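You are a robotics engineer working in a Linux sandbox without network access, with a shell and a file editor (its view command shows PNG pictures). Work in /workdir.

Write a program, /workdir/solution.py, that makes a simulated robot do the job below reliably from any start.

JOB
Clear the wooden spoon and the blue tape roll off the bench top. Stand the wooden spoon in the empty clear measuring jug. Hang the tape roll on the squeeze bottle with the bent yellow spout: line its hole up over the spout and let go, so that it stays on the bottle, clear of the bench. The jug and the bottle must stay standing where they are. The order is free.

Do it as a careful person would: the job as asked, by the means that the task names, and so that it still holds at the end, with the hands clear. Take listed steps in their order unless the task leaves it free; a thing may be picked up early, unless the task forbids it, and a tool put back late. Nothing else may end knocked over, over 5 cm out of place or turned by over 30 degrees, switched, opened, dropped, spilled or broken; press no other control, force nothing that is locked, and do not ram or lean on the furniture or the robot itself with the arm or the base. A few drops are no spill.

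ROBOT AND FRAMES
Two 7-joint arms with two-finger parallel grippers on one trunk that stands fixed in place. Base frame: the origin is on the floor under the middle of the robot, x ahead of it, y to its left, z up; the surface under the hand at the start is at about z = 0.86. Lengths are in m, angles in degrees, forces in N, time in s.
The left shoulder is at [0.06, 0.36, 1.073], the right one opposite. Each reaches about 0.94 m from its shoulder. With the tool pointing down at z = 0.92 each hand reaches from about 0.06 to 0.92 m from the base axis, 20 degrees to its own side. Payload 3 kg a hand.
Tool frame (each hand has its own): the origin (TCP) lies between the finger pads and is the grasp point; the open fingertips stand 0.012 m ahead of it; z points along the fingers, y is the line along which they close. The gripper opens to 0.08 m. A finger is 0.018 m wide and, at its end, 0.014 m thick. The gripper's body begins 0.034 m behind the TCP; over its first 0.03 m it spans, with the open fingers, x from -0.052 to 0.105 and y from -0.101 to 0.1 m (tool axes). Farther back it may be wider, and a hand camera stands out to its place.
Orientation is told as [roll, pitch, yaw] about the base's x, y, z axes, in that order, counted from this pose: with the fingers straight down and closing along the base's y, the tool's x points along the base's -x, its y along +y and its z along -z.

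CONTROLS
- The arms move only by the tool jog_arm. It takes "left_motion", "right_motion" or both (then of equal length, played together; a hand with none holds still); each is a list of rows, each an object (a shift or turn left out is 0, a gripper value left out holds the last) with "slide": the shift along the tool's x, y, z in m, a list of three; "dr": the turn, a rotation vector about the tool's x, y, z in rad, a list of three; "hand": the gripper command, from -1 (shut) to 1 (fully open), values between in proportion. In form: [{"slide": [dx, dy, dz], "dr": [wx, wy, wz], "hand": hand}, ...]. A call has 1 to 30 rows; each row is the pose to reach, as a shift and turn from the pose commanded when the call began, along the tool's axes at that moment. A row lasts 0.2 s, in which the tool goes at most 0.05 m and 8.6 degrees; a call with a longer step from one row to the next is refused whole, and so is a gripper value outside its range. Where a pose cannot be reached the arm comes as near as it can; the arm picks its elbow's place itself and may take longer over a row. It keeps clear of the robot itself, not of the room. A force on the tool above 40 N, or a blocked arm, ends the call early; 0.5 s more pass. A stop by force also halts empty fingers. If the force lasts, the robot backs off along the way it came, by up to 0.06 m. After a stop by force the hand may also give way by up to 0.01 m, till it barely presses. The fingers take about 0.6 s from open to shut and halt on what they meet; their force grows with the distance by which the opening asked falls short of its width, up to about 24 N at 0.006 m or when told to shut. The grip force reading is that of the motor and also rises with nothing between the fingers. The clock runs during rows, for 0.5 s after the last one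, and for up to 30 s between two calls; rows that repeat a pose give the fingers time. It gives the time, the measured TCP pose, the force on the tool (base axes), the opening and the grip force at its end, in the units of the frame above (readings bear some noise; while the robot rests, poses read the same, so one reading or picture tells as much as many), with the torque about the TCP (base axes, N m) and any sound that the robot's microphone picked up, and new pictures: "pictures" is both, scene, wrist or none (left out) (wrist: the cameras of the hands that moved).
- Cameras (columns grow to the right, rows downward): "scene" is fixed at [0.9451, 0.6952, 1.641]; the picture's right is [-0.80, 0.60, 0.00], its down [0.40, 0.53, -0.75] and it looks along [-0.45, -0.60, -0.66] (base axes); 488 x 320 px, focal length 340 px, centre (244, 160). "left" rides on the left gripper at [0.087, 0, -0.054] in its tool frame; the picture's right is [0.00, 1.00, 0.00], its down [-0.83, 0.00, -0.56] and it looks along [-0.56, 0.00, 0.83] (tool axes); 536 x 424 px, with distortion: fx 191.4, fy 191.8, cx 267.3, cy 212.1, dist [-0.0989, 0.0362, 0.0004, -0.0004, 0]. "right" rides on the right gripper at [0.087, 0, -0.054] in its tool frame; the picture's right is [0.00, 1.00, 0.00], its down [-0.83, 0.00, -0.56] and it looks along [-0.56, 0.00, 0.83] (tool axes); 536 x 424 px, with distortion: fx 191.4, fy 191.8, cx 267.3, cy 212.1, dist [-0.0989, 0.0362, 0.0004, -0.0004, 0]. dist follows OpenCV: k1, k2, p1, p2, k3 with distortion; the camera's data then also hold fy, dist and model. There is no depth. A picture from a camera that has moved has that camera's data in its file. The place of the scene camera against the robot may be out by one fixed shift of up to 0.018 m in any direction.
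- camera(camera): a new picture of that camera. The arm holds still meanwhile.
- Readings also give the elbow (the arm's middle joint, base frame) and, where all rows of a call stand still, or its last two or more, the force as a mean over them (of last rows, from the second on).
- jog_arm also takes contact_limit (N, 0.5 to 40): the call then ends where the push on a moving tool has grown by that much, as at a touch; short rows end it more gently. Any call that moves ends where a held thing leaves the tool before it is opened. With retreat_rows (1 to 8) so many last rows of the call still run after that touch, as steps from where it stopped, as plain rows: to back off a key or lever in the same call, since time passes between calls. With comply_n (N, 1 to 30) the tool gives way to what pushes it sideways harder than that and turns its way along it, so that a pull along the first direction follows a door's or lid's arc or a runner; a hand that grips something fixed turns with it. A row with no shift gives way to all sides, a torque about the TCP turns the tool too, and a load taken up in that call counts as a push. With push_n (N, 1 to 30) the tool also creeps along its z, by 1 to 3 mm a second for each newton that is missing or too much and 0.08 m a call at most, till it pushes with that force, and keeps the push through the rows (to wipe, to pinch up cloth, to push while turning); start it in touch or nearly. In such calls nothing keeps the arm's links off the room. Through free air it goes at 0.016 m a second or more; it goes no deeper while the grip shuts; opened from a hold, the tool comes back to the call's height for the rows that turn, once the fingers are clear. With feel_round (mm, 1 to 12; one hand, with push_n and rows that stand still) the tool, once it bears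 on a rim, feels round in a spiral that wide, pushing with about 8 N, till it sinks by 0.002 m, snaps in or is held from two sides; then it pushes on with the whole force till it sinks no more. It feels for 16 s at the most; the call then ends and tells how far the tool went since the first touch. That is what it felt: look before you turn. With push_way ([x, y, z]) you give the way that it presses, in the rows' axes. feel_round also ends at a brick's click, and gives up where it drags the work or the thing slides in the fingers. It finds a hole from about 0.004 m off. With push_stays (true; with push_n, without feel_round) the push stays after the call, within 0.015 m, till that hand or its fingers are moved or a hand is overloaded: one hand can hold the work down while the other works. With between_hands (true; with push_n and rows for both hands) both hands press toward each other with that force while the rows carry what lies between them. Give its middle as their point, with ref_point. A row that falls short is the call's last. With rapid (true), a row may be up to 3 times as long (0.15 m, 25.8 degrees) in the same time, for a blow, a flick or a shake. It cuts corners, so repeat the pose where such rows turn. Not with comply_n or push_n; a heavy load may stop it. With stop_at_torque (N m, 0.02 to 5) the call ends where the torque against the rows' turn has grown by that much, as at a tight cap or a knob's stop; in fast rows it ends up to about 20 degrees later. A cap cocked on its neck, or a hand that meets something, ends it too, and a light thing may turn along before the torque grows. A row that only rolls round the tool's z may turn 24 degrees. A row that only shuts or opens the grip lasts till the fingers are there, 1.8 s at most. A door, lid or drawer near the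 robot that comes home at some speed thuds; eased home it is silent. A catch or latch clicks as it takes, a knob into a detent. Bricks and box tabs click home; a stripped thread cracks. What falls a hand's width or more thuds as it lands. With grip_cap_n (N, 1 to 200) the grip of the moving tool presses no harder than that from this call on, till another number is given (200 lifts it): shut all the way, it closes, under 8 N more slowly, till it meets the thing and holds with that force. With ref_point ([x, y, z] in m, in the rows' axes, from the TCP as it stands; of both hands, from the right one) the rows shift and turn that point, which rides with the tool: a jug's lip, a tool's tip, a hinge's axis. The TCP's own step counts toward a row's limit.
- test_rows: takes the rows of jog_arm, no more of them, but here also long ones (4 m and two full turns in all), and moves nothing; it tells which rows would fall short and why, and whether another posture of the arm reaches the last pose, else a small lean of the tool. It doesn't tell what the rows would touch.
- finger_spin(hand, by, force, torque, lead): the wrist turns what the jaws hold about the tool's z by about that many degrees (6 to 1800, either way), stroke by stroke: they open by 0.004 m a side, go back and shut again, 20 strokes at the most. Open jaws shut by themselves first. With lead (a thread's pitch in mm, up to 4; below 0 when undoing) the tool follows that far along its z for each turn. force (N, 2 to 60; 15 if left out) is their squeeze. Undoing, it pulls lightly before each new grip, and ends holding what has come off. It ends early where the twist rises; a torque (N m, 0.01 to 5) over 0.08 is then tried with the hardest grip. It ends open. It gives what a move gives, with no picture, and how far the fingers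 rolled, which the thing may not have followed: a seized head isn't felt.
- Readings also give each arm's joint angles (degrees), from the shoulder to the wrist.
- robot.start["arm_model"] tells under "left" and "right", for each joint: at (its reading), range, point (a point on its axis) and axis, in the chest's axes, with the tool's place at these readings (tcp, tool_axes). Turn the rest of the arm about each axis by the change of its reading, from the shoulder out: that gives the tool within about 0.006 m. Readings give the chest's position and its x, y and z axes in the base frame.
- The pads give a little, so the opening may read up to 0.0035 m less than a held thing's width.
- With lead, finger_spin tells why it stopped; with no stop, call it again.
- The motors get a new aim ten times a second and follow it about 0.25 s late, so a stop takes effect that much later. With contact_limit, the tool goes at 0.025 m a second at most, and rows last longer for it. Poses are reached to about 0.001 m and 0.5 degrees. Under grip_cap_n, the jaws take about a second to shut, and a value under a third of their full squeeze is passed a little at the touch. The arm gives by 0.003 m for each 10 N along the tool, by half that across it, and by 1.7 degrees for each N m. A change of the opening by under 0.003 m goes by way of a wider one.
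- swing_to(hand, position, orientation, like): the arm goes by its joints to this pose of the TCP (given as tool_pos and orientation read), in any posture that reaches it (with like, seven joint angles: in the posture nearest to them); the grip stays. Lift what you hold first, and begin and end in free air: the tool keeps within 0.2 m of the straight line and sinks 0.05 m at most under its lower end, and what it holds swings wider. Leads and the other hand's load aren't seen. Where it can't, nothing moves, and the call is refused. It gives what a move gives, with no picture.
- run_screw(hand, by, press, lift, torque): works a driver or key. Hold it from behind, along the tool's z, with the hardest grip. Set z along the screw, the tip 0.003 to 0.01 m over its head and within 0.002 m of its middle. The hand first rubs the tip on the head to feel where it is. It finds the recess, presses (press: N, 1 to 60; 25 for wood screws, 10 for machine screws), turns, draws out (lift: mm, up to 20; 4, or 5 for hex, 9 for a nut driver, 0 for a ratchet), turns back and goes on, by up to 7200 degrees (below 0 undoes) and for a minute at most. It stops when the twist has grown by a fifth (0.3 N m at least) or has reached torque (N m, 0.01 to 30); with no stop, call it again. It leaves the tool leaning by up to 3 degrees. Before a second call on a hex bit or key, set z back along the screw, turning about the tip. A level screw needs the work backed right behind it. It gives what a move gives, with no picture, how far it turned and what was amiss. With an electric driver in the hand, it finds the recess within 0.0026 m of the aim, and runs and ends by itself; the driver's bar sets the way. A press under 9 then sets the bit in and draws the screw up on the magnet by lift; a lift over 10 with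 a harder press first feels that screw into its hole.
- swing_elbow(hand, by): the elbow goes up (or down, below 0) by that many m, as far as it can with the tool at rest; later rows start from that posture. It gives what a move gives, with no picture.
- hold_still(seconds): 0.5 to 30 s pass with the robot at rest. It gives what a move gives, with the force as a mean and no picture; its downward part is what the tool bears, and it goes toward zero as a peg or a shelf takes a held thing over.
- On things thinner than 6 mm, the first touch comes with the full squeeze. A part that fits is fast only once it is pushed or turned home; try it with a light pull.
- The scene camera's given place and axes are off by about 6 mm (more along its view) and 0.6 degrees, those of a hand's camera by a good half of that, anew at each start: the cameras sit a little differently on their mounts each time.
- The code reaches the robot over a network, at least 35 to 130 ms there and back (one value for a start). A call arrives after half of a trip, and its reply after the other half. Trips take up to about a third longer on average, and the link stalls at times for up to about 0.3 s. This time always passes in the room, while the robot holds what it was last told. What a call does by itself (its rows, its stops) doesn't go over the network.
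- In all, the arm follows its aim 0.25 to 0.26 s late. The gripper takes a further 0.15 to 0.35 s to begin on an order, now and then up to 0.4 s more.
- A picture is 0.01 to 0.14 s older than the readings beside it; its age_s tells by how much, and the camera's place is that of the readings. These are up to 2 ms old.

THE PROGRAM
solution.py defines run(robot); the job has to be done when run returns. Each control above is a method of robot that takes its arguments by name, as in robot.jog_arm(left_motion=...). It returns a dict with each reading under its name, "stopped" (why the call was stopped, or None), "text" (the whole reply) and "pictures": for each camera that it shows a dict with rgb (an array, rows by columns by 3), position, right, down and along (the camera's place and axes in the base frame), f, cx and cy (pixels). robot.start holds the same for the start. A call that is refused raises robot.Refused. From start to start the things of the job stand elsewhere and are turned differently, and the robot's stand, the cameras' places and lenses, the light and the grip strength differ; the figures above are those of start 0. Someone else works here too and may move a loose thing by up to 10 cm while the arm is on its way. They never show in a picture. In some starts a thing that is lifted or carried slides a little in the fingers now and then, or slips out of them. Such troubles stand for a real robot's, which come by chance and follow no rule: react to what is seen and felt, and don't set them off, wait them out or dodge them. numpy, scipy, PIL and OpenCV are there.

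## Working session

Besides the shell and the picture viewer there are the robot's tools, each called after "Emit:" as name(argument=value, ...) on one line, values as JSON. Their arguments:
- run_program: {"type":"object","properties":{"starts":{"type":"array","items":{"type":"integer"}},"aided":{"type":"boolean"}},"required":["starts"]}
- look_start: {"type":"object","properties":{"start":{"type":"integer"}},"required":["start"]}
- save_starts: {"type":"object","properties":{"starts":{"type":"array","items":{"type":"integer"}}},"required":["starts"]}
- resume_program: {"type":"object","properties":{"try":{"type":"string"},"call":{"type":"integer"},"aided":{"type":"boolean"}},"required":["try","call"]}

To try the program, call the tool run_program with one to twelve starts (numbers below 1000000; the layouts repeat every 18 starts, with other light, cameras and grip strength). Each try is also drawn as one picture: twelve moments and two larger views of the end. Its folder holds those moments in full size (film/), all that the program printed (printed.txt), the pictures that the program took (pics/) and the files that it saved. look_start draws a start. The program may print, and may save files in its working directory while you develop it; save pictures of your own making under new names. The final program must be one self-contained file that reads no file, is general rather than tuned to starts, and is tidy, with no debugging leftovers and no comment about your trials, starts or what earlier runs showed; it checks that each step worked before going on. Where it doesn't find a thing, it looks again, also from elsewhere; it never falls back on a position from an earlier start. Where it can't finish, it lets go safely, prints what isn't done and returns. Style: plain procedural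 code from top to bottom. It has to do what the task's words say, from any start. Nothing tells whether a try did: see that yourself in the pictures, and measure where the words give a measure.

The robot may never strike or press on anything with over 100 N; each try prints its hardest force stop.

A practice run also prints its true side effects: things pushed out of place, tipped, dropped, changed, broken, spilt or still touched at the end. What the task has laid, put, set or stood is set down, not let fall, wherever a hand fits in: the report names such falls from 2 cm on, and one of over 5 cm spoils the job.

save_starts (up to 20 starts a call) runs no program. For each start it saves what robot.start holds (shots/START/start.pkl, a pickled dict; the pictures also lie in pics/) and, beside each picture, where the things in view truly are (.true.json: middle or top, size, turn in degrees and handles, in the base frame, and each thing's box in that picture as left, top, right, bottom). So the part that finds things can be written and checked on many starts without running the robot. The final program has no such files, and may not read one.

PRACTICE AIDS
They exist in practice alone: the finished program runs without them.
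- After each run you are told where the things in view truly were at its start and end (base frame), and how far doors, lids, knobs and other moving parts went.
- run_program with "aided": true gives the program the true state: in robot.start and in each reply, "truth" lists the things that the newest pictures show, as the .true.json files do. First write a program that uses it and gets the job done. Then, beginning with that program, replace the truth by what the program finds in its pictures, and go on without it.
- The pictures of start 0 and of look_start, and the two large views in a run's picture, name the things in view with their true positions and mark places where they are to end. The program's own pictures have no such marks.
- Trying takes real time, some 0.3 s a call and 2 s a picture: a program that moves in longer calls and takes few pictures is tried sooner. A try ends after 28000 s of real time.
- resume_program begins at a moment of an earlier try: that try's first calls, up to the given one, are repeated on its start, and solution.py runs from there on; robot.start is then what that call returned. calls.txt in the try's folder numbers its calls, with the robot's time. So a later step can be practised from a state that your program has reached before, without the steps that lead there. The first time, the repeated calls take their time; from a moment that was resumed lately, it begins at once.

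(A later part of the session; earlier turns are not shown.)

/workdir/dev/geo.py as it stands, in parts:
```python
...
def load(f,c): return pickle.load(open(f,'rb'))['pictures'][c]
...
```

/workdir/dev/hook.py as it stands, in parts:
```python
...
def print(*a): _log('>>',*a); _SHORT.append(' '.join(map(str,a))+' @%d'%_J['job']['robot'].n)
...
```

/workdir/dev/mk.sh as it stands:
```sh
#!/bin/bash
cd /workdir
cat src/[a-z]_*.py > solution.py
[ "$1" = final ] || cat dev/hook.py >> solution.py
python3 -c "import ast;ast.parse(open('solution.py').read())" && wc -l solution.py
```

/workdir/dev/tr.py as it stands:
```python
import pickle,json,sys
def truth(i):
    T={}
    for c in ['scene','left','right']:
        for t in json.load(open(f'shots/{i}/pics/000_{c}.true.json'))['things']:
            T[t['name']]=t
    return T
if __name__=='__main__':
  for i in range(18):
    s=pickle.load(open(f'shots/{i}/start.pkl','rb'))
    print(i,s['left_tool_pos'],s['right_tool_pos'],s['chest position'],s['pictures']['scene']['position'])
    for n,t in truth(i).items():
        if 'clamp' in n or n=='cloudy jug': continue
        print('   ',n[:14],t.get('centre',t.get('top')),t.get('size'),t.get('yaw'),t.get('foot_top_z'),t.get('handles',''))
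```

```bash
cd /workdir && cat src/e_job.py; cat dev/lib.py dev/t7.py dev/ed.py
```

```text
# ---------------------------------------------------------------- planning the two moves

def grips(name):
    """Ways to hold a lying thing, as (cost, pose of the thing in the tool frame).

    The hand leans back about its closing axis, which keeps it more upright when the thing is
    tilted forward; its camera is behind (0) or in front (180).
    """
    if name == 'spoon':
        ways = [(near + level + camera / 75, [-back, 0, 0.0075 + 0.00011 * abs(lean)], lean, camera)
                for near, back in ((0, 0.055), (1, 0.025), (1, 0.085), (3, 0.12), (3, -0.005), (3, -0.04))
                for level, lean in ((0, 8), (1, -6), (2, 20)) for camera in (0, 180)]
    else:
        ways = [(cost, [0, side * TAPE_WALL, 0.008], lean, camera) for side in (-1, 1) for cost, lean, camera in
                ((0, 20, 0), (0.5, 8, 0), (0, 20, 180), (0.5, 8, 180), (0.5, 32, 180), (2, 41, 180))]
    return [(cost, inverse((np.array(place), turn('y', -lean) @ turn('z', camera) @ TOOL_DOWN)))
            for cost, place, lean, camera in ways]


def drawn_back(tool, distance):
    return shifted(tool, -distance * tool[1][:, 2])


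def picking_paths(name, pose, grip):
    """Tool poses high over, just over and at a lying thing; the roll can be taken anywhere round."""
    yaws = range(0, 360, 15) if name == 'tape' else [0]
    tools = [compose(compose(pose, (np.zeros(3), turn('z', yaw))), inverse(grip)) for yaw in yaws]
    return [[shifted(tool, up * UP) for up in (0.09, 0.03, 0)] for tool in tools]


def placing_paths(job, name, grip):
    """Costs and tool poses of the ways to bring a thing home; the last pose is the hand's way off."""
    if name == 'spoon':
        ways = [(1.0 * (np.cos(np.radians(toward)) > 0.8),
                 [compose(job['things']['jug'], spoon_in_jug(toward, 30, [-0.02, 0, z])) for z in (0.145, 0.085, 0.03, 0.002)])
                for toward in range(0, 360, 15)]
    else:
        ways = [(cost + abs(spin) / 40, [compose(job['things']['bottle'], tape_on_bottle(*row, spin)) for row in rows])
                for cost, rows in THREADINGS for spin in (0, -20, 20, -40, 40)]
    paths = [[compose(pose, inverse(grip)) for pose in poses] for _, poses in ways]
    return [cost for cost, _ in ways], [path + [drawn_back(path[-1], 0.06)] for path in paths]


def plan_placing(job, name, hand, grip):
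    costs, paths = placing_paths(job, name, grip)
    return best_path(job, hand, paths, costs, finger_balls(OPEN_TO_LEAVE[name]), [name])


def plan_picking(job, name):
    """The hand, grip, path number and first posture that serve best for both picking and placing.

    Where no grip serves for both, the thing is first moved to a place with more room.
    """
    picks = []
    for hand, (style, (cost, grip)) in itertools.product(HANDS, enumerate(grips(name))):
        paths = picking_paths(name, job['things'][name], grip)
        more, number, posture = best_path(job, hand, paths, np.zeros(len(paths)), np.zeros((0, 4)), [name])
        picks.append((cost + more + 3 * job['failed'].count((name, hand, style)), hand, style, grip, number, posture))
    least, plan = np.inf, None
    for cost, hand, style, grip, number, posture in sorted(picks, key=lambda pick: pick[0]):
        if cost < least:
            cost += min(plan_placing(job, name, hand, grip)[0], REGRIP_COST)
        if cost < least:
            least, plan = cost, (hand, style, grip, number, posture)
    if plan is None:
        raise Setback(f'no hand can get at the {name}')
    return plan


# ---------------------------------------------------------------- the steps of the job

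def is_home(job, name):
    return name in job['things'] and job['things'][name][0][2] > BENCH + 0.05


def locate(job, views, name, area):
    """Pose and score of a thing within an area; once lifted, it may also be at its goal."""
    things = job['things']
    fits = [{'spoon': find_spoon, 'tape': find_tape, 'bottle': find_bottle, 'jug': find_jug}[name](views, area)]
    if name == 'spoon' and name in job['lifted'] and 'jug' in things:
        fits.append(find_standing_spoon(views, things['jug']))
    if name == 'tape' and name in job['lifted'] and 'bottle' in things:
        fits.append(find_hanging_tape(views, things['bottle']))
    return max(fits, key=lambda fit: fit[1])


def survey(job):
    """Look over the whole bench, and from further places if a thing is not seen."""
    for hand in HANDS:
        park(job, hand)
        set_opening(job, hand, 0.08)
    shots, things = list(job['first_views']), job['things']
    for x, sides in ((0.58, (0.1, 0.44)), (0.5, (0.27, 0.6))):
        for hand, side in HANDS.items():
            for y in sides:
                spin = turn('y', 15) @ TOOL_DOWN
                travel_near(job, hand, ([x, side * y, 1.28] - spin @ CAMERA, spin))
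                shots.append(take_view(job, hand))
            park(job, hand)
            if hand not in job['camera_error']:
                job['camera_error'][hand] = camera_error([view for view in shots if view['hand'] == hand])
        views = [moved_view(corrected(job, view), view['tool']) for view in shots]
        unseen = []
        for name in ('jug', 'bottle', 'spoon', 'tape'):
            pose, score = locate(job, views[len(HANDS):], name, WORK_AREA)
            if score > SURE[name]:
                things[name] = pose
            elif name in HOMES or name not in things:
                things.pop(name, None)
                unseen.append(name)
        if not unseen:
            break
    job['clutter'] = map_clutter(views, things)
    job['surveyed'] = True


def strayed(name, known, pose):
    """How far a thing lies from its known place; a spoon moved along its handle matters less."""
    return np.linalg.norm(placed(inverse(known), pose[0]) * [0.3 if name == 'spoon' else 1, 1, 1])


def look_again(job, hand, name):
    """Find a thing anew from close by; where it has been moved, the plan no longer holds."""
    known = job['things'][name]
    views = [look(job, hand)]
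    pose, score = refit(views, name, known)
    if score < CLEAR[name]:
        found, better = locate(job, views, name, around(known, 0.2))
        if better > 1.3 * score:
            pose, score = found, better
    if score < SURE[name]:
        job['surveyed'] = False
        raise Setback(f'the {name} is not where it was')
    job['things'][name] = pose
    if strayed(name, known, pose) > 0.02 or apart(known, pose)[1] > 12:
        job['trying'] = None
        raise Setback(f'the {name} has been moved')


def check_place(job, hand, name):
    """Make sure that a thing is still in its place, if enough of it shows past the hand."""
    known = job['things'][name]
    view = look(job, hand)
    if sample(view['valid'], project(view, thing_balls(name, known)[:, :3])).mean() > LEAST_SHOWN[name]:
        pose, score = refit([view], name, known)
        if score < 0.7 * SURE[name] or strayed(name, known, pose) > 0.007:
            job['trying'] = None
            raise Setback(f'the {name} has left its place')


def pick_up(job, name):
    hand, style, grip, number, posture = plan_picking(job, name)
    take_turn(job, hand)
    job['trying'] = name, hand, style
    set_opening(job, hand, OPEN_TO_PICK[name])
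    travel(job, hand, posture)
    settle_elbow(job, hand, posture)
    look_again(job, hand, name)
    path = picking_paths(name, job['things'][name], grip)[number]
    follow(job, hand, [path[1]], 0.02)
    check_place(job, hand, name)
    follow(job, hand, [path[2]], 0.003, contact_limit=4)
    set_opening(job, hand, 0)
    if not LEAST_WIDTH[name] < opening(job, hand) < 2.6 * LEAST_WIDTH[name]:
        set_opening(job, hand, OPEN_TO_PICK[name])
        raise Setback(f'the fingers did not close on the {name}')
    grip = shifted(grip, compose(inverse(tool_pose(job, hand)), path[2])[0] * [1, 0, 1])
    job['held'] = {'name': name, 'hand': hand, 'pose': grip, 'lay': job['things'].pop(name),
                   'path': path, 'posture': posture, 'way_out': []}
    job['lifted'].add(name)
    follow(job, hand, [path[0]], 0.015)


def plan_laying(job):
    """Tool poses and first posture for laying the held thing down with the most room round it."""
    held = job['held']
    others = np.vstack([thing_balls(name, pose) for name, pose in job['things'].items()])
    # Between the places where the things stand there is sure to be bench.
    places = np.array([pose[0][:2] for pose in (held['lay'], *job['things'].values())])
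    paths, costs = [], []
    for shift in np.vstack([np.zeros(3), circle(0.06, 0, 8), circle(0.12, 0, 12), circle(0.2, 0, 16)]):
        pose = shifted(held['lay'], shift)
        points = thing_balls(held['name'], pose)[:, :3]
        room = np.minimum((cdist(points[:, :2], others[:, :2]) - others[:, 3]).min(1), clutter_room(job, points)[1])
        on_bench = (places.min(0) <= pose[0][:2]).all() and (pose[0][:2] <= places.max(0)).all()
        if not paths or on_bench and room.min() > 0.03:
            paths.append([shifted(tool, shift + 0.002 * UP) for tool in held['path']])
            costs.append(60 * np.mean(np.maximum(1 - room / 0.13, 0) ** 2) + 5 * np.linalg.norm(shift))
    _, number, posture = best_path(job, held['hand'], paths, costs, np.zeros((0, 4)), ())
    return (paths[0], held['posture']) if number is None else (paths[number], posture)


def put_aside(job):
    """Lay the held thing back on the bench, to take it anew or to give up safely."""
    name, hand = job['held']['name'], job['held']['hand']
    path, posture = plan_laying(job)
    travel(job, hand, posture)
    settle_elbow(job, hand, posture)
    follow(job, hand, path[1:], 0.004, slack=0.02, contact_limit=8)
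    job.update(held=None, surveyed=False)
    set_opening(job, hand, OPEN_TO_PICK[name])
    follow(job, hand, path[:1], 0.015)


def way_home(job):
    """Path number and first posture for the held thing, as it now lies in the fingers."""
    held = job['held']
    cost, number, posture = plan_placing(job, held['name'], held['hand'], held['pose'])
    if not np.isfinite(cost):
        job['surveyed'] = False
        raise Setback(f"the {held['name']} cannot be brought home in this grip")
    return number, posture


def bring_home(job):
    """Take the held thing home in stages, checking the grip and the goal before each."""
    held = job['held']
    name, hand = held['name'], held['hand']
    look(job, hand)
    travel(job, hand, viewing_posture(job, hand, way_home(job)[1], HOMES[name]))
    look_again(job, hand, HOMES[name])
    number, posture = way_home(job)
    planned = held['pose']
    travel(job, hand, posture)
    settle_elbow(job, hand, posture)
    for first, last, pace in STAGES[name]:
        check_place(job, hand, HOMES[name])
        path = placing_paths(job, name, held['pose'])[1][number]
        held['way_out'] = path[:first][::-1]
        far, angle = apart(planned, held['pose'])
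        if far > 0.015 or angle > 10:
            raise Setback(f'the {name} has shifted in the fingers')
        follow(job, hand, path[first:last], pace)
    job['things'][name] = compose(tool_pose(job, hand), held['pose'])
    job.update(held=None, trying=None, surveyed=False)
    set_opening(job, hand, OPEN_TO_LEAVE[name])
    follow(job, hand, path[-1:], 0.01)


def take_turn(job, hand):
    """Only one arm works at a time."""
    if job['hand'] != hand:
        park(job, job['hand'])
    job['hand'] = hand


def back_out(job):
    """After a setback, leave the tight place by the way that the hand came."""
    hand, held = job['hand'], job['held']
    try:
        if held:
            follow(job, hand, held['way_out'] or [tool_pose(job, hand)], 0.008)
            held['way_out'] = []
        elif tool_pose(job, hand)[0][2] < BENCH + 0.25:
            follow(job, hand, [drawn_back(tool_pose(job, hand), 0.06)], 0.015)
    except Setback as setback:
        print('While backing out:', setback)


def move_thing(job, name):
    """Bring one thing home, trying again after setbacks until the pictures show it there."""
    for attempts_left in range(ATTEMPTS, -1, -1):
        try:
            if job['held'] and not (attempts_left and job['surveyed'] and job['held']['name'] == name):
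                put_aside(job)
            if not job['held'] and not job['surveyed']:
                survey(job)
            if is_home(job, name) or not attempts_left:
                return
            if not job['held'] and not {name, HOMES[name]} <= set(job['things']):
                print(f'The {name} or the {HOMES[name]} is nowhere to be seen.')
                return
            if not job['held']:
                pick_up(job, name)
            bring_home(job)
        except (Setback, job['robot'].Refused) as setback:
            print('Setback:', setback)
            job['failed'].append(job['trying'])
            back_out(job)


def run(robot):
    job = {'robot': robot, 'now': robot.start, 'arms': {hand: arm_model(robot.start, hand) for hand in HANDS},
           'camera_error': {}, 'things': {}, 'clutter': np.ones((2, 1, 1, 1)), 'surveyed': False, 'lifted': set(),
           'hand': 'left', 'held': None, 'trying': None, 'failed': []}
    job['first_views'] = [wrist_view(job, hand, robot.start) for hand in HANDS]
    for name in ('spoon', 'tape', 'spoon'):
        move_thing(job, name)
    for name, home in HOMES.items():
        print(f'Done: the {name} is at the {home}.' if is_home(job, name) else f'Not done: the {name} is not at the {home}.')
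import glob,pickle,sys,time
sys.path.insert(0,'/workdir/dev')
exec(''.join(open(f).read() for f in sorted(glob.glob('/workdir/src/[a-z]_*.py'))))
from geo import save,hcat,vcat
from tr import truth as truth0
np.set_printoptions(precision=3,suppress=True,linewidth=170)
def tpose(r,h): return np.array(r[h+'_tool_pos']),turn('xyz',r[h+'_orientation'])@TOOL_DOWN
def tview(r,h,e=np.zeros(3)):
    v=make_view(r['pictures'][h]); v['rgb']=r['pictures'][h]['rgb']
    if h!='scene':
        T=tpose(r,h); v=moved_view(v,inverse(T)); v['position']=v['position']+e; blank(v,gripper_shapes(r[h+'_gripper_width'])); v=moved_view(v,T)
    return v
def true_poses(ts):
    T={t['name']:t for t in ts}; o={}
    if 'wooden spoon' in T: t=T['wooden spoon']; o['spoon']=standing(*t['centre'][:2],t['yaw'],BENCH+.006)
    if 'masking tape roll' in T: t=T['masking tape roll']; o['tape']=standing(*t['centre'][:2],0,BENCH+.0095)
    if 'wash bottle' in T: t=T['wash bottle']; p=standing(*t['centre'][:2],t['yaw']+180); o['bottle']=shifted(p,-.015*p[1][:,0])
    if 'cloudy measuring jug' in T: t=T['cloudy measuring jug']; p=standing(*t['centre'][:2],t['yaw']); o['jug']=shifted(p,.0135*p[1][:,0])
    return o
def err(p,t): return '%5.1f %5.1f %6.1f'%(*(1000*(p[0]-t[0])[:2]),heading((t[1].T@p[1])[:,0]))
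def draw(v,parts,pose,im=None,col=(255,0,0)):
    im=np.ascontiguousarray(v['rgb']).copy() if im is None else im
    for n,P,s,k in parts:
        h=cv2.convexHull(project(v,placed(pose,P)).astype(np.float32)); cv2.polylines(im,[np.round(h*16).astype(np.int32)],True,col,1,cv2.LINE_AA,4)
    return im
def layout_job(i):
    s=pickle.load(open(f'shots/{i}/start.pkl','rb')); ts=list(truth0(i).values())
    f=glob.glob(f'runs/011_start{i+18}/survey.pkl')
    if f:
        D=pickle.load(open(f[0],'rb')); V=[tview(d,list(d['pictures'])[0]) for d in D[1:]]; ts=sum([d['truth'] for d in D],[])
    else: V=[tview(s,h) for h in('left','right','scene')]
    job={'now':dict(s),'arms':{h:arm_model(s,h) for h in HANDS},'things':true_poses(ts),'held':None,'failed':[]}
    job['clutter']=map_clutter(V+[tview(s,h) for h in HANDS],job['things'])
    for h in HANDS:
        arm=job['arms'][h]; p=(PARKED*[1,HANDS[h],1],TOOL_DOWN)
        q,m=solve_arm(arm,first_guesses(arm,p[0][None])[1:2],stacked([p]),40); job['now'][h+'_joint angles']=q[0]
    return job
def shots(run): return pickle.load(open(f'runs/{run}/shots.pkl','rb'))['shots']
def shot(run,n): return [d for d in shots(run) if d['n']>=n][0]
def local_view(d):
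    h=list(d['pictures'])[0]; v=tview(d,h,d['cam'].get(h,np.zeros(3))); return moved_view(v,inverse(tpose(d,h))),tpose(d,h)
def zoom(v,name,items,box,k=4):
    """items: (parts,pose,colour)"""
    src=v['rgb'] if name=='rgb' else np.repeat((255*v[name]).astype(np.uint8)[...,None],3,-1)
    src=(src*(0.6+0.4*v['valid'][...,None])).astype(np.uint8)
    im=cv2.resize(np.ascontiguousarray(src[box[2]:box[3],box[0]:box[1]]),None,fx=k,fy=k,interpolation=cv2.INTER_CUBIC)
    for parts,pose,col in items:
        for n,P,s,_ in parts:
            h=cv2.convexHull(((project(v,placed(pose,P))-[box[0],box[2]]+.5)*k-.5).astype(np.float32)); cv2.polylines(im,[np.round(h*16).astype(np.int32)],True,col,1,cv2.LINE_AA,4)
    return im
NAMES={'spoon':'wooden spoon','tape':'masking tape roll','bottle':'wash bottle','jug':'cloudy measuring jug'}
def true_of(d,name): return {t['name']:t for t in d['truth'] or []}.get(NAMES[name])
from lib import *
def one(i):
    job=layout_job(i)
    for n in('spoon','tape'):
        t0=time.time()
        try:
            hand,style,grip,num,q=plan_picking(job,n)
        except (Setback,KeyError) as e: print(i,e,flush=True); continue
        t=time.time()-t0
        paths=picking_paths(n,job['things'][n],grip); c1=best_path(job,hand,paths,np.zeros(len(paths)),np.zeros((0,4)),[n])[0]
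        c2,k,q2=plan_placing(job,n,hand,grip)
        print(i,n,hand,style,'pick %.1f'%c1,num,q.round(),'place %.1f'%c2,k,q2.round(),'%.1fs'%t,flush=True)
import multiprocessing as mp
mp.Pool(4).map(one,range(18),1)
def sub(f,*pairs):
    s=open(f).read()
    for a,b in pairs:
        assert a in s,(f,a)
        s=s.replace(a,b)
    open(f,'w').write(s)
def swap(f,start,end,text):
    s=open(f).read(); a=s.index(start); b=s.index(end,a) if end else len(s)
    open(f,'w').write(s[:a]+text+s[b:])
```

```bash
cd /workdir && bash dev/mk.sh && cp -r src src_bak_a
```

```text
1169 solution.py
```

Emit:
run_program(starts=[7,13,15,16,10,11], aided=true)

```text
start 7: the program ran to its end; ended at 184 s after 87 calls; force stops 0; side effects: none; picture: runs/017_start7/film.png
truly, at the start (base frame, m): wooden spoon middle [0.589, 0.099, 0.868], turned 113.0 degrees; cloudy jug top [0.751, -0.391, 0.864], turned 113.0 degrees; masking tape roll middle [0.862, 0.377, 0.869], turned -140.0 degrees; wash bottle middle [0.753, 0.163, 0.965], turned -179.0 degrees
truly, at the end (base frame, m): wooden spoon middle [0.73, -0.442, 0.982], turned 66.0 degrees; masking tape roll middle [0.755, 0.165, 1.004], turned -167.0 degrees; wash bottle middle [0.753, 0.163, 0.965], turned -179.0 degrees
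truly, parts that move: upright clamp handle slides from 0 (shut) to -43 (open) mm: 0 at the start, 0 to 0 on the way, 0 at the end; upright clamp screw turns from 0 (shut) to 3700 (open) degrees: 7.3 at the start, 7.3 to 7.3 on the way, 7.3 at the end; upper belt switch turns from -50 (shut) to 50 (open) degrees: 0 at the start, 0 to 0 on the way, 0 at the end; lower belt switch turns from -50 (shut) to 50 (open) degrees: 0 at the start, 0 to 0 on the way, 0 at the end; belt speed switch turns from -45 (shut) to 45 (open) degrees: -45 at the start, -45 to -45 on the way, -45 at the end; upright clamp pad slides from -58 (shut) to 42 (open) mm: 0.1 at the start, 0.1 to 0.1 on the way, 0.1 at the end; dispenser trigger turns from 0 (shut) to 8 (open) degrees: -0 at the start, -0 to -0 on the way, -0 at the end; right clamp screw turns from 0 (shut) to 3700 (open) degrees: 7.3 at the start, 7.3 to 7.3 on the way, 7.3 at the end
Done: the spoon is at the jug. @87
Done: the tape is at the bottle. @87

start 13: the program ran to its end; ended at 196 s after 88 calls; force stops 0; side effects: none; picture: runs/017_start13/film.png
truly, at the start (base frame, m): wooden spoon middle [0.681, 0.027, 0.868], turned 15.0 degrees; cloudy jug top [0.628, -0.144, 0.864], turned 89.0 degrees; masking tape roll middle [0.883, 0.249, 0.869], turned 32.0 degrees; wash bottle middle [0.673, 0.338, 0.965], turned 40.0 degrees; cloudy measuring jug middle [0.628, -0.157, 0.915], turned 89.0 degrees
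truly, at the end (base frame, m): wooden spoon middle [0.591, -0.104, 0.982], turned -46.0 degrees; cloudy jug top [0.628, -0.144, 0.864], turned 89.0 degrees; masking tape roll middle [0.671, 0.337, 1.004], turned -179.0 degrees; wash bottle middle [0.673, 0.338, 0.965], turned 40.0 degrees
truly, parts that move: upright clamp handle slides from 0 (shut) to -43 (open) mm: 0 at the start, 0 to 0 on the way, 0 at the end; upright clamp screw turns from 0 (shut) to 3700 (open) degrees: 7.3 at the start, 7.3 to 7.3 on the way, 7.3 at the end; upper belt switch turns from -50 (shut) to 50 (open) degrees: 0 at the start, 0 to 0 on the way, 0 at the end; lower belt switch turns from -50 (shut) to 50 (open) degrees: 0 at the start, 0 to 0 on the way, 0 at the end; belt speed switch turns from -45 (shut) to 45 (open) degrees: -45 at the start, -45 to -45 on the way, -45 at the end; upright clamp pad slides from -58 (shut) to 42 (open) mm: 0.1 at the start, 0.1 to 0.1 on the way, 0.1 at the end; middle clamp screw turns from 0 (shut) to 3700 (open) degrees: 7.3 at the start, 7.3 to 7.3 on the way, 7.3 at the end
Done: the spoon is at the jug. @88
Done: the tape is at the bottle. @88

start 15: the program ran to its end; ended at 179 s after 86 calls; force stops 0; side effects: none; picture: runs/017_start15/film.png
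truly, at the start (base frame, m): wooden spoon middle [0.61, 0.002, 0.868], turned -33.0 degrees; cloudy jug top [0.574, -0.263, 0.864], turned -70.0 degrees; masking tape roll middle [0.808, 0.465, 0.869], turned -53.0 degrees; wash bottle middle [0.598, 0.269, 0.965], turned -154.0 degrees; cloudy measuring jug middle [0.569, -0.251, 0.915], turned -70.0 degrees
truly, at the end (base frame, m): wooden spoon middle [0.541, -0.221, 0.982], turned -54.0 degrees; cloudy jug top [0.574, -0.264, 0.864], turned -70.0 degrees; masking tape roll middle [0.6, 0.268, 1.004], turned -166.0 degrees; wash bottle middle [0.598, 0.269, 0.965], turned -154.0 degrees
truly, parts that move: upright clamp handle slides from 0 (shut) to -43 (open) mm: 0 at the start, 0 to 0 on the way, 0 at the end; upright clamp screw turns from 0 (shut) to 3700 (open) degrees: 7.3 at the start, 7.3 to 7.3 on the way, 7.3 at the end; upright clamp pad slides from -58 (shut) to 42 (open) mm: 0.1 at the start, 0.1 to 0.1 on the way, 0.1 at the end; dispenser trigger turns from 0 (shut) to 8 (open) degrees: -0 at the start, -0 to -0 on the way, -0 at the end; upper belt switch turns from -50 (shut) to 50 (open) degrees: 0 at the start, 0 to 0 on the way, 0 at the end; lower belt switch turns from -50 (shut) to 50 (open) degrees: 0 at the start, 0 to 0 on the way, 0 at the end; belt speed switch turns from -45 (shut) to 45 (open) degrees: -45 at the start, -45 to -45 on the way, -45 at the end; middle clamp screw turns from 0 (shut) to 3700 (open) degrees: 7.3 at the start, 7.3 to 7.3 on the way, 7.3 at the end
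Done: the spoon is at the jug. @86
Done: the tape is at the bottle. @86

start 16: the program ran to its end; ended at 237 s after 118 calls; force stops 0; side effects: none; picture: runs/017_start16/film.png
truly, at the start (base frame, m): wooden spoon middle [0.619, 0.064, 0.868], turned -4.0 degrees; cloudy jug top [0.718, -0.347, 0.864], turned 52.0 degrees; masking tape roll middle [0.865, 0.418, 0.869], turned 70.0 degrees; wash bottle middle [0.666, 0.359, 0.965], turned 167.0 degrees
truly, at the end (base frame, m): wooden spoon middle [0.694, -0.298, 0.983], turned -64.0 degrees; masking tape roll middle [0.668, 0.358, 1.004], turned 126.0 degrees; wash bottle middle [0.666, 0.359, 0.965], turned 167.0 degrees
truly, parts that move: upright clamp handle slides from 0 (shut) to -43 (open) mm: 0 at the start, 0 to 0 on the way, 0 at the end; upright clamp screw turns from 0 (shut) to 3700 (open) degrees: 7.3 at the start, 7.3 to 7.3 on the way, 7.3 at the end; upper belt switch turns from -50 (shut) to 50 (open) degrees: 0 at the start, 0 to 0 on the way, 0 at the end; lower belt switch turns from -50 (shut) to 50 (open) degrees: 0 at the start, 0 to 0 on the way, 0 at the end; belt speed switch turns from -45 (shut) to 45 (open) degrees: -45 at the start, -45 to -45 on the way, -45 at the end; upright clamp pad slides from -58 (shut) to 42 (open) mm: 0.1 at the start, 0.1 to 0.1 on the way, 0.1 at the end; middle clamp screw turns from 0 (shut) to 3700 (open) degrees: 7.3 at the start, 7.3 to 7.3 on the way, 7.3 at the end; dispenser trigger turns from 0 (shut) to 8 (open) degrees: -0 at the start, -0 to -0 on the way, -0 at the end
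Setback: the spoon has left its place @20
Setback: the spoon has been moved @24
Setback: the left hand ended 0.029 m and 0 degrees short of its aim @65
While backing out: the left hand ended 0.056 m and 0 degrees short of its aim @66
Setback: the left hand ended 0.028 m and 8 degrees short of its aim @86
Done: the spoon is at the jug. @118
Done: the tape is at the bottle. @118

start 10: the program ran to its end; ended at 237 s after 110 calls; force stops 0; side effects: none; picture: runs/017_start10/film.png
truly, at the start (base frame, m): wooden spoon middle [0.601, 0.088, 0.868], turned -41.0 degrees; cloudy jug top [0.699, -0.253, 0.864], turned 79.0 degrees; masking tape roll middle [0.755, 0.367, 0.869], turned 148.0 degrees; wash bottle middle [0.78, 0.199, 0.965], turned -90.0 degrees
truly, at the end (base frame, m): wooden spoon middle [0.668, -0.208, 0.982], turned -55.0 degrees; cloudy jug top [0.699, -0.253, 0.864], turned 79.0 degrees; masking tape roll middle [0.783, 0.201, 1.004], turned -132.0 degrees; wash bottle middle [0.78, 0.199, 0.965], turned -90.0 degrees
truly, parts that move: upright clamp handle slides from 0 (shut) to -43 (open) mm: 0 at the start, 0 to 0 on the way, 0 at the end; upright clamp screw turns from 0 (shut) to 3700 (open) degrees: 7.3 at the start, 7.3 to 7.3 on the way, 7.3 at the end; upper belt switch turns from -50 (shut) to 50 (open) degrees: 0 at the start, 0 to 0 on the way, 0 at the end; lower belt switch turns from -50 (shut) to 50 (open) degrees: 0 at the start, 0 to 0 on the way, 0 at the end; belt speed switch turns from -45 (shut) to 45 (open) degrees: -45 at the start, -45 to -45 on the way, -45 at the end; upright clamp pad slides from -58 (shut) to 42 (open) mm: 0.1 at the start, 0.1 to 0.1 on the way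, 0.1 at the end
Setback: the tape is not in the fingers @58
Done: the spoon is at the jug. @110
Done: the tape is at the bottle. @110

start 11: the program ran to its end; ended at 196 s after 94 calls; force stops 0; side effects: none; picture: runs/017_start11/film.png
truly, at the start (base frame, m): wooden spoon middle [0.563, 0.124, 0.868], turned -131.0 degrees; cloudy jug top [0.559, -0.233, 0.864], turned -14.0 degrees; masking tape roll middle [0.557, 0.434, 0.869], turned -18.0 degrees; wash bottle middle [0.73, 0.249, 0.965], turned -90.0 degrees; cloudy measuring jug middle [0.546, -0.23, 0.915], turned -14.0 degrees
truly, at the end (base frame, m): wooden spoon middle [0.538, -0.283, 0.983], turned 65.0 degrees; masking tape roll middle [0.731, 0.251, 1.004], turned -135.0 degrees; wash bottle middle [0.73, 0.249, 0.965], turned -90.0 degrees
truly, parts that move: upright clamp handle slides from 0 (shut) to -43 (open) mm: 0 at the start, 0 to 0 on the way, 0 at the end; upright clamp screw turns from 0 (shut) to 3700 (open) degrees: 7.3 at the start, 7.3 to 7.3 on the way, 7.3 at the end; upright clamp pad slides from -58 (shut) to 42 (open) mm: 0.1 at the start, 0.1 to 0.1 on the way, 0.1 at the end; dispenser trigger turns from 0 (shut) to 8 (open) degrees: -0 at the start, -0 to -0 on the way, -0 at the end; upper belt switch turns from -50 (shut) to 50 (open) degrees: 0 at the start, 0 to 0 on the way, 0 at the end; lower belt switch turns from -50 (shut) to 50 (open) degrees: 0 at the start, 0 to 0 on the way, 0 at the end; belt speed switch turns from -45 (shut) to 45 (open) degrees: -45 at the start, -45 to -45 on the way, -45 at the end; middle clamp screw turns from 0 (shut) to 3700 (open) degrees: 7.3 at the start, 7.3 to 7.3 on the way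, 7.3 at the end
Setback: the spoon has shifted in the fingers @30
Done: the spoon is at the jug. @94
Done: the tape is at the bottle. @94
```

```bash
cd /workdir && cat runs/017_start16/log.txt; sed -n 30,75p runs/017_start16/all.txt | cut -c1-170
```

```text
  locate jug [ 0.717 -0.346  0.86 ] 0.29
  locate bottle [0.651 0.362 0.86 ] 0.58
  locate spoon [0.617 0.064 0.866] 0.64
  locate tape [0.862 0.417 0.869] 0.89
plan spoon right style 0 path 0 [ 41.  23.   1. 105.  -8.  47.  50.] t 30.3
  swing 17 1.2s [-0.  0.  0. -0.  0. -0.  0.] [-0.2  0.1  0.3]
  refit 18 spoon s0.58 [0.7 0.9] -0.1 err [-2  1  0]
  refit 20 spoon s0.01 [-37.2  11.7] 17.0 err [-63  97   0]
>> Setback: the spoon has left its place
plan spoon right style 0 path 0 [ 41.  23.   1. 105.  -8.  47.  50.] t 47.1
  refit 24 spoon s0.02 [-35.7  10.9] 1.0 err [-61  96   0]
  refit 24 spoon s0.68 [11.6 -4.1] -3.1 err [-1  1  0]
  refit 24 spoon s0.50 [14.5 -4.1] 1.2 err [-79   4   0]
  locate spoon [ 0.642 -0.019  0.866] 0.68
>> Setback: the spoon has been moved
plan spoon right style 0 path 0 [ 32.  18.   2. 113.  -8.  43.  43.] t 52.7
  refit 28 spoon s0.62 [-1.2 -0.2] 0.2 err [-2  1  0]
  refit 30 spoon s0.39 [ 0.7 -0.4] -0.2 err [-1  0  0]
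  held spoon s1.00 [-52.5  -0.1  20.7] turn [0.  4.2 0.2] w 0.0112 err [-1  0 -1]
place 4 [-10.  28.   6.  69.  40. 107.  64.]
  held spoon s1.01 [-51.8   1.2  20. ] turn [-0.  -0.1 -0.1] w 0.0112 err [1 2 1]
  refit 36 jug s0.65 [2.9 2. ] -0.0 err [ 2  3 -1]
place 4 [-10.  28.   6.  68.  40. 107.  64.]
  swing 38 1.3s [ 0. -0. -0.  0.  0. -0. -0.] [ 0.  -0.1  0.2]
  held spoon s0.97 [-52.    1.3  19.6] turn [-0.  -0.1 -0.1] w 0.0112 err [1 1 2]
  held spoon s0.96 [-52.    1.1  19.7] turn [-0.  -0.1 -0. ] w 0.0112 err [1 2 2]
  held spoon s1.05 [-51.1   1.1  22. ] turn [-0.   2.6 -0. ] w 0.0111 err [1 1 2]
  locate jug [ 0.717 -0.346  0.86 ] 0.25
  locate bottle [0.651 0.363 0.86 ] 0.57
  locate spoon [ 0.691 -0.293  0.984] 0.18 0.74
  locate tape [0.862 0.418 0.869] 0.87
plan tape left style 5 path 20 [-3. 39. -8. 83. 55. 56. 79.] t 114.1
  refit 62 tape s0.92 [ 3.7 -1.6] 0.0 err [ 1 -2  0]
  refit 64 tape s0.80 [ 0.2 -0.2] 0.0 err [ 1 -2  0]
STOP 65 127.5 stopped in row 4 (left hand): the arm was blocked; the commanded pose is now the measured one
>> Setback: the left hand ended 0.029 m and 0 degrees short of its aim
STOP 66 128.5 stopped in row 3 (left hand): the arm was blocked; the commanded pose is now the measured one
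>> While backing out: the left hand ended 0.056 m and 0 degrees short of its aim
plan tape left style 4 path 20 [  1.  40. -12.  80.  46.  56.  88.] t 128.5
  refit 70 tape s0.96 [0.3 0.1] 0.0 err [ 1 -2  0]
  refit 72 tape s0.87 [-0.2  0.1] 0.0 err [ 1 -2  0]
  held tape s1.00 [ -1.6 -48.1   8.6] turn [-0.   0.2 -0. ] w 0.0225 err [ 2 -1  1]
place 2 [   8.    9.   -1.  102.  -11.   58. -163.]
  held tape s0.98 [ -1.7 -47.6   9. ] turn [-0.2  3.9 -0.1] w 0.022 err [1 0 0]
  refit 81 bottle s0.50 [ 2.4 -0.1] 0.8 err [ 2  0 -1]
place 0 [   1.    9.    4.  100.    0.   63. -188.]
  held tape s0.97 [ -1.7 -47.7  10.7] turn [-0.2  4.7 -0.1] w 0.0218 err [ 1  0 -1]
  held tape s0.97 [ -1.8 -47.8   9.9] turn [-0.3 -0.  -0.1] w 0.0218 err [1 0 0]
>> Setback: the left hand ended 0.028 m and 8 degrees short of its aim
  held tape s0.96 [ -1.5 -47.6  10.8] turn [0.2 0.1 0.1] w 0.0219 err [ 1 -1  0]
place 7 [   7.   15.    0.   91.   -8.   72. -165.]
  held tape s0.97 [ -1.4 -47.8  10.7] turn [-0.1  0.  -0. ] w 0.0219 err [ 1  0 -1]
  refit 91 bottle s0.47 [-1.  -0.9] 0.8 err [ 1 -1 -1]
place 7 [   7.   15.   -0.   91.   -9.   72. -164.]
  held tape s0.97 [ -1.3 -47.6  10.6] turn [-0.  0. -0.] w 0.0219 err [1 0 1]
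  held tape s0.96 [ -1.7 -47.8  10.6] turn [-0.1 -0.1 -0. ] w 0.0219 err [0 0 0]
  held tape s0.97 [ -1.8 -47.9  10.7] turn [ 0. -0.  0.] w 0.0219 err [0 0 0]
  refit 97 bottle s0.48 [-0.3  1.5] -1.0 err [ 0  1 -1]
  held tape s0.98 [ -1.7 -48.2  10.7] turn [0.1 0.2 0. ] w 0.0219 err [ 1  1 -1]
  refit 99 bottle s0.53 [1.4 0.9] -0.8 err [ 2  0 -1]
  held tape s0.91 [ -1.4 -47.6  10.7] turn [-0.1 -0.  -0.1] w 0.0219 err [1 0 0]
  locate jug [ 0.716 -0.346  0.86 ] 0.24
  locate bottle [0.65  0.361 0.86 ] 0.4
  locate spoon [ 0.69  -0.294  0.984] 0.17 0.67
  locate tape [0.666 0.358 1.003] 0.12 0.84
>> Done: the spoon is at the jug.
>> Done: the tape is at the bottle.
46 t86.7 r 9 [0.7046, -0.3157, 1.085] [-0.2, 45.5, -65.1] F[0.7, 0.3, 0.1] w0.0398 g0.0 0
47 t87.6 l 2 [0.3497, 0.6193, 1.2711] [-0.3, 0.1, -0.1] F[0.6, -0.5, 0.0] w0.0796 g0.2 0
48 t91.5 r 16 [0.3501, -0.621, 1.269] [0.4, 0.0, -0.3] F[-0.7, -0.4, 0.4] w0.0398 g0.0 0
49 t92.8 r 2 [0.3505, -0.621, 1.2688] [0.4, 0.1, -0.3] F[-0.7, -0.1, 0.2] w0.0801 g0.0 0
50 t97.2 l 19 [0.6519, 0.1032, 1.2041] [0.2, 14.9, 0.1] F[0.6, -0.2, 0.7] w0.0796 g0.0 0
52 t100.3 l 12 [0.65, 0.439, 1.2055] [-0.1, 15.0, -0.2] F[-0.4, -0.3, 0.3] w0.0796 g0.1 0
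54 t103.4 l 12 [0.3489, 0.6198, 1.2702] [0.1, 0.0, 0.4] F[-0.2, -0.2, 0.6] w0.0796 g0.1 0
55 t107.9 r 19 [0.65, -0.0966, 1.2039] [-0.1, 14.7, -0.1] F[-0.3, 0.4, 0.4] w0.0801 g0.0 0
57 t111.0 r 12 [0.6471, -0.4428, 1.2061] [0.0, 15.1, 0.2] F[-1.3, 0.2, 0.6] w0.0801 g0.2 0
59 t114.1 r 12 [0.3512, -0.6191, 1.2703] [0.0, -0.1, 0.1] F[1.3, 0.1, -0.1] w0.0801 g0.0 0
60 t119.3 l 2 [0.3493, 0.6193, 1.2701] [0.1, 0.1, 0.4] F[0.3, 0.4, -0.6] w0.05 g0.1 0
61 t124.1 l 21 [0.8198, 0.3926, 0.9661] [0.1, 41.0, 120.1] F[-0.9, 0.9, 0.1] w0.05 g0.1 0
63 t126.1 l 6 [0.8251, 0.3914, 0.9082] [0.0, 41.0, 120.0] F[0.5, -0.6, -0.2] w0.05 g0.0 0
65 t127.5 l 14 [0.8256, 0.3905, 0.9067] [-0.2, 41.1, 119.8] F[-0.2, 0.1, -0.3] w0.05 g0.0 0
66 t128.5 l 8 [0.8233, 0.3932, 0.9084] [-0.2, 41.1, 119.9] F[0.7, 0.5, -0.6] w0.05 g0.1 0
67 t130.4 l 2 [0.8235, 0.3923, 0.909] [-0.2, 41.1, 119.8] F[-0.6, 0.9, -0.3] w0.05 g0.1 0
68 t132.0 l 5 [0.8249, 0.3924, 0.954] [0.5, 34.0, 119.8] F[0.2, 1.3, -1.0] w0.05 g0.1 0
69 t133.7 l 6 [0.8254, 0.3918, 0.9682] [-0.1, 32.0, 120.0] F[0.1, 0.7, -0.7] w0.05 g0.1 0
71 t135.9 l 7 [0.8253, 0.3924, 0.9068] [-0.1, 32.0, 120.0] F[0.7, 0.6, 0.0] w0.05 g0.0 0
73 t139.1 l 13 [0.8245, 0.3936, 0.878] [-0.1, 32.0, 120.0] F[-0.3, -0.5, -0.3] w0.05 g0.0 0
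74 t140.5 l 2 [0.8245, 0.3935, 0.8778] [-0.1, 32.0, 120.0] F[0.4, -0.5, 0.6] w0.0225 g29.0 0
75 t142.9 l 9 [0.8253, 0.392, 0.9669] [0.0, 32.0, 120.0] F[1.6, -0.3, -0.8] w0.0225 g29.2 0
77 t147.1 l 17 [0.8127, 0.3881, 1.0351] [0.1, 32.1, 119.6] F[0.3, -0.4, -0.6] w0.0225 g29.0 0
78 t152.7 l 25 [0.6996, 0.3811, 1.193] [-21.8, 3.4, 43.1] F[1.0, 0.3, -0.6] w0.0225 g28.6 0
79 t158.2 l 25 [0.654, 0.37, 1.1677] [7.9, -8.4, -66.3] F[-0.6, 0.5, -1.7] w0.0225 g29.2 0
80 t163.8 l 25 [0.6076, 0.3582, 1.1483] [-7.0, 12.9, -176.3] F[0.1, -0.5, -1.1] w0.022 g29.3 0
82 t166.1 l 7 [0.6921, 0.3041, 1.1355] [0.2, 8.0, 167.4] F[0.1, 0.3, -1.0] w0.0218 g29.5 0
84 t170.9 l 21 [0.7123, 0.2993, 1.0966] [-0.5, -27.1, 166.9] F[0.4, 0.1, -1.4] w0.0218 g29.0 0
86 t172.7 l 12 [0.7103, 0.3003, 1.0827] [-0.5, -30.5, 166.9] F[-0.2, 0.1, -1.0] w0.0218 g28.9 0
87 t176.4 l 16 [0.7036, 0.3016, 1.1138] [-0.8, -13.4, 167.0] F[-0.3, 0.3, -0.6] w0.0219 g29.1 0
88 t180.2 l 16 [0.6934, 0.3045, 1.135] [-0.7, 2.6, 167.0] F[-0.1, 0.2, -0.6] w0.0219 g28.6 0
90 t182.5 l 7 [0.6525, 0.3979, 1.1482] [-7.1, 4.4, -174.6] F[0.2, -0.1, -0.8] w0.0219 g29.1 0
92 t184.8 l 7 [0.7056, 0.3035, 1.1289] [-7.5, 4.3, -173.4] F[-0.1, 0.0, -0.5] w0.0219 g28.4 0
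94 t188.1 l 13 [0.7184, 0.3008, 1.0909] [-13.0, -12.8, -173.7] F[0.1, 0.4, -1.7] w0.0219 g28.8 0
96 t191.4 l 13 [0.7104, 0.303, 1.0523] [-17.4, -24.1, -171.8] F[0.4, 0.3, -0.8] w0.0219 g28.9 0
98 t194.6 l 12 [0.6778, 0.3081, 1.0428] [-14.9, -19.0, -172.7] F[-0.9, 0.3, -0.7] w0.0219 g28.6 0
100 t200.0 l 23 [0.6839, 0.3078, 1.0354] [-8.5, 0.9, -173.8] F[0.2, 1.0, -0.7] w0.0219 g28.9 0
102 t201.5 l 4 [0.683, 0.3084, 1.035] [-8.6, -0.2, -173.8] F[0.8, 0.2, -0.9] w0.0219 g29.3 0
103 t202.9 l 2 [0.6831, 0.3083, 1.0352] [-8.6, -0.1, -173.8] F[-0.4, 0.7, 0.5] w0.0319 g0.0 0
104 t205.5 l 10 [0.6827, 0.2989, 1.0959] [-9.0, 0.3, -173.8] F[0.1, -0.2, 0.1] w0.0319 g0.0 0
105 t209.6 l 17 [0.5604, 0.5118, 1.2326] [-2.2, 3.9, -93.0] F[-0.7, -0.4, 0.3] w0.0319 g0.0 0
106 t213.5 l 17 [0.3492, 0.6208, 1.271] [-0.1, -0.2, -0.3] F[0.5, 0.1, 0.7] w0.0319 g0.1 0
107 t214.9 l 2 [0.3494, 0.6207, 1.2709] [-0.1, -0.2, 0.1] F[-0.2, 0.7, 0.0] w0.0804 g0.0 0
108 t215.9 r 2 [0.3518, -0.6188, 1.2703] [0.0, 0.0, 0.1] F[0.2, 0.4, 0.0] w0.0801 g0.0 0
109 t220.3 l 19 [0.6482, 0.0986, 1.2028] [0.2, 15.2, 0.1] F[-0.7, -0.5, 0.5] w0.0804 g0.1 0
111 t223.5 l 12 [0.6506, 0.4413, 1.2057] [-0.1, 15.0, -0.4] F[0.5, 0.0, 0.4] w0.0804 g0.0 0
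```

View /workdir/runs/017_start16/film.png

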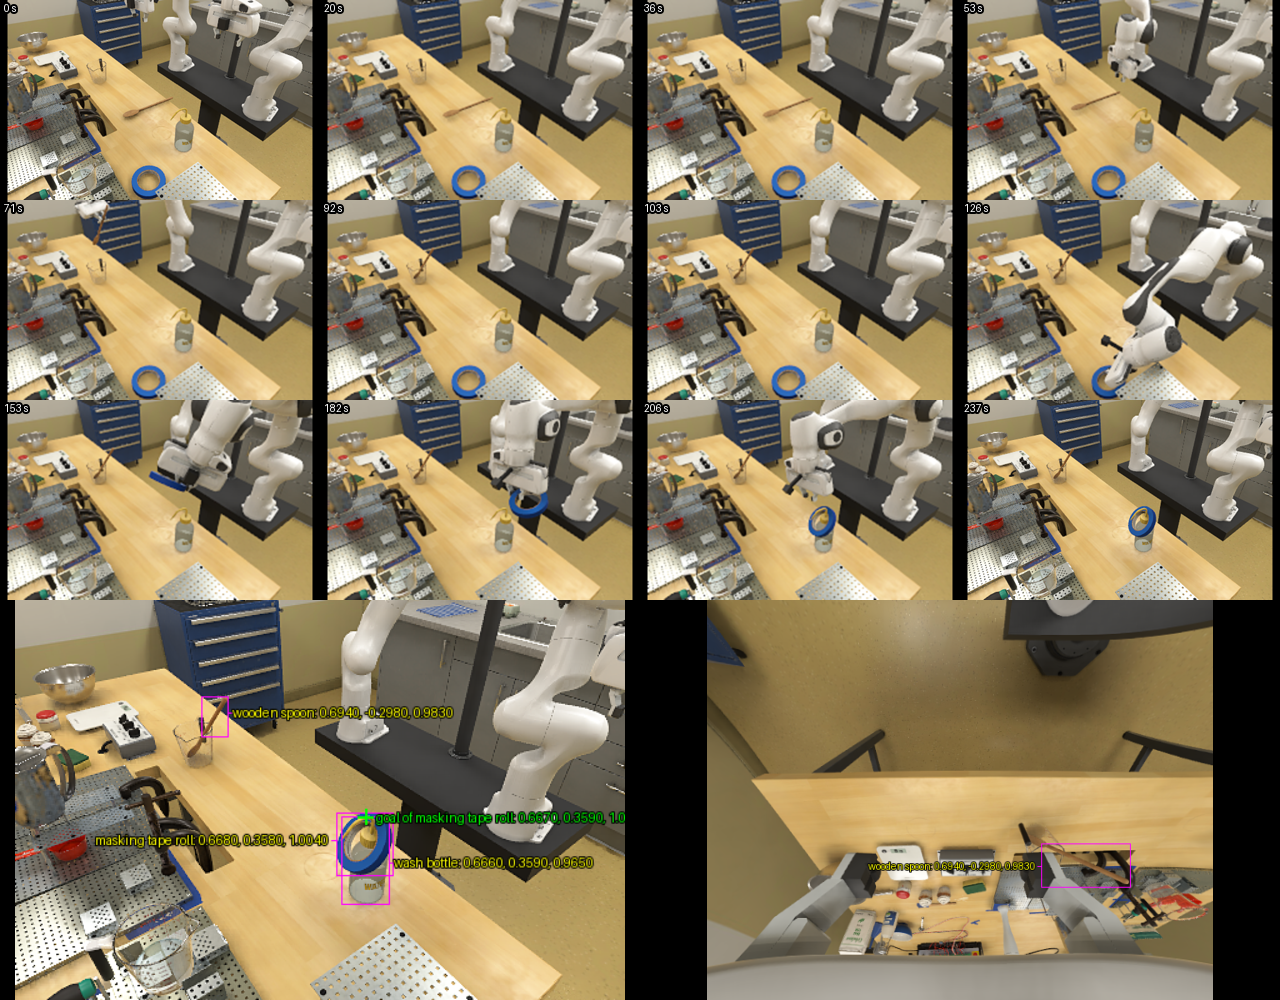

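```bash
cd /workdir && ls runs/017_start16 runs/017_start16/film; sed -n 60,90p runs/017_start16/calls.txt | cut -c1-220; python3 - <<'E'
import pickle
s=pickle.load(open('shots/16/start.pkl','rb'))
print(s['arm_model']['left']['range'])
E
```

```text
runs/017_start16:
all.txt
calls.txt
film
film.png
log.txt
pics
printed.txt
shots.pkl
solution.py

runs/017_start16/film:
00_0s.png
01_20s.png
02_36s.png
03_53s.png
04_71s.png
05_92s.png
06_103s.png
07_126s.png
08_153s.png
09_182s.png
10_206s.png
11_237s.png
60 119.3 s jog_arm
61 124.1 s jog_arm
62 124.1 s camera
63 126.1 s jog_arm
64 126.1 s camera
65 127.5 s jog_arm
66 128.5 s jog_arm
67 130.4 s jog_arm
68 132.0 s jog_arm
69 133.7 s jog_arm
70 133.8 s camera
71 135.9 s jog_arm
72 135.9 s camera
73 139.1 s jog_arm
74 140.5 s jog_arm
75 142.9 s jog_arm
76 142.9 s camera
77 147.1 s jog_arm
78 152.7 s jog_arm
79 158.2 s jog_arm
80 163.8 s jog_arm
81 163.8 s camera
82 166.1 s jog_arm
83 166.1 s camera
84 170.9 s jog_arm
85 171.0 s camera
86 172.7 s jog_arm
87 176.4 s jog_arm
88 180.2 s jog_arm
89 180.2 s camera
90 182.5 s jog_arm
[[-164.0, 164.0], [-99.0, 99.0], [-164.0, 164.0], [6.0, 174.0], [-164.0, 164.0], [-33.0, 179.0], [-209.0, 119.0]]
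```

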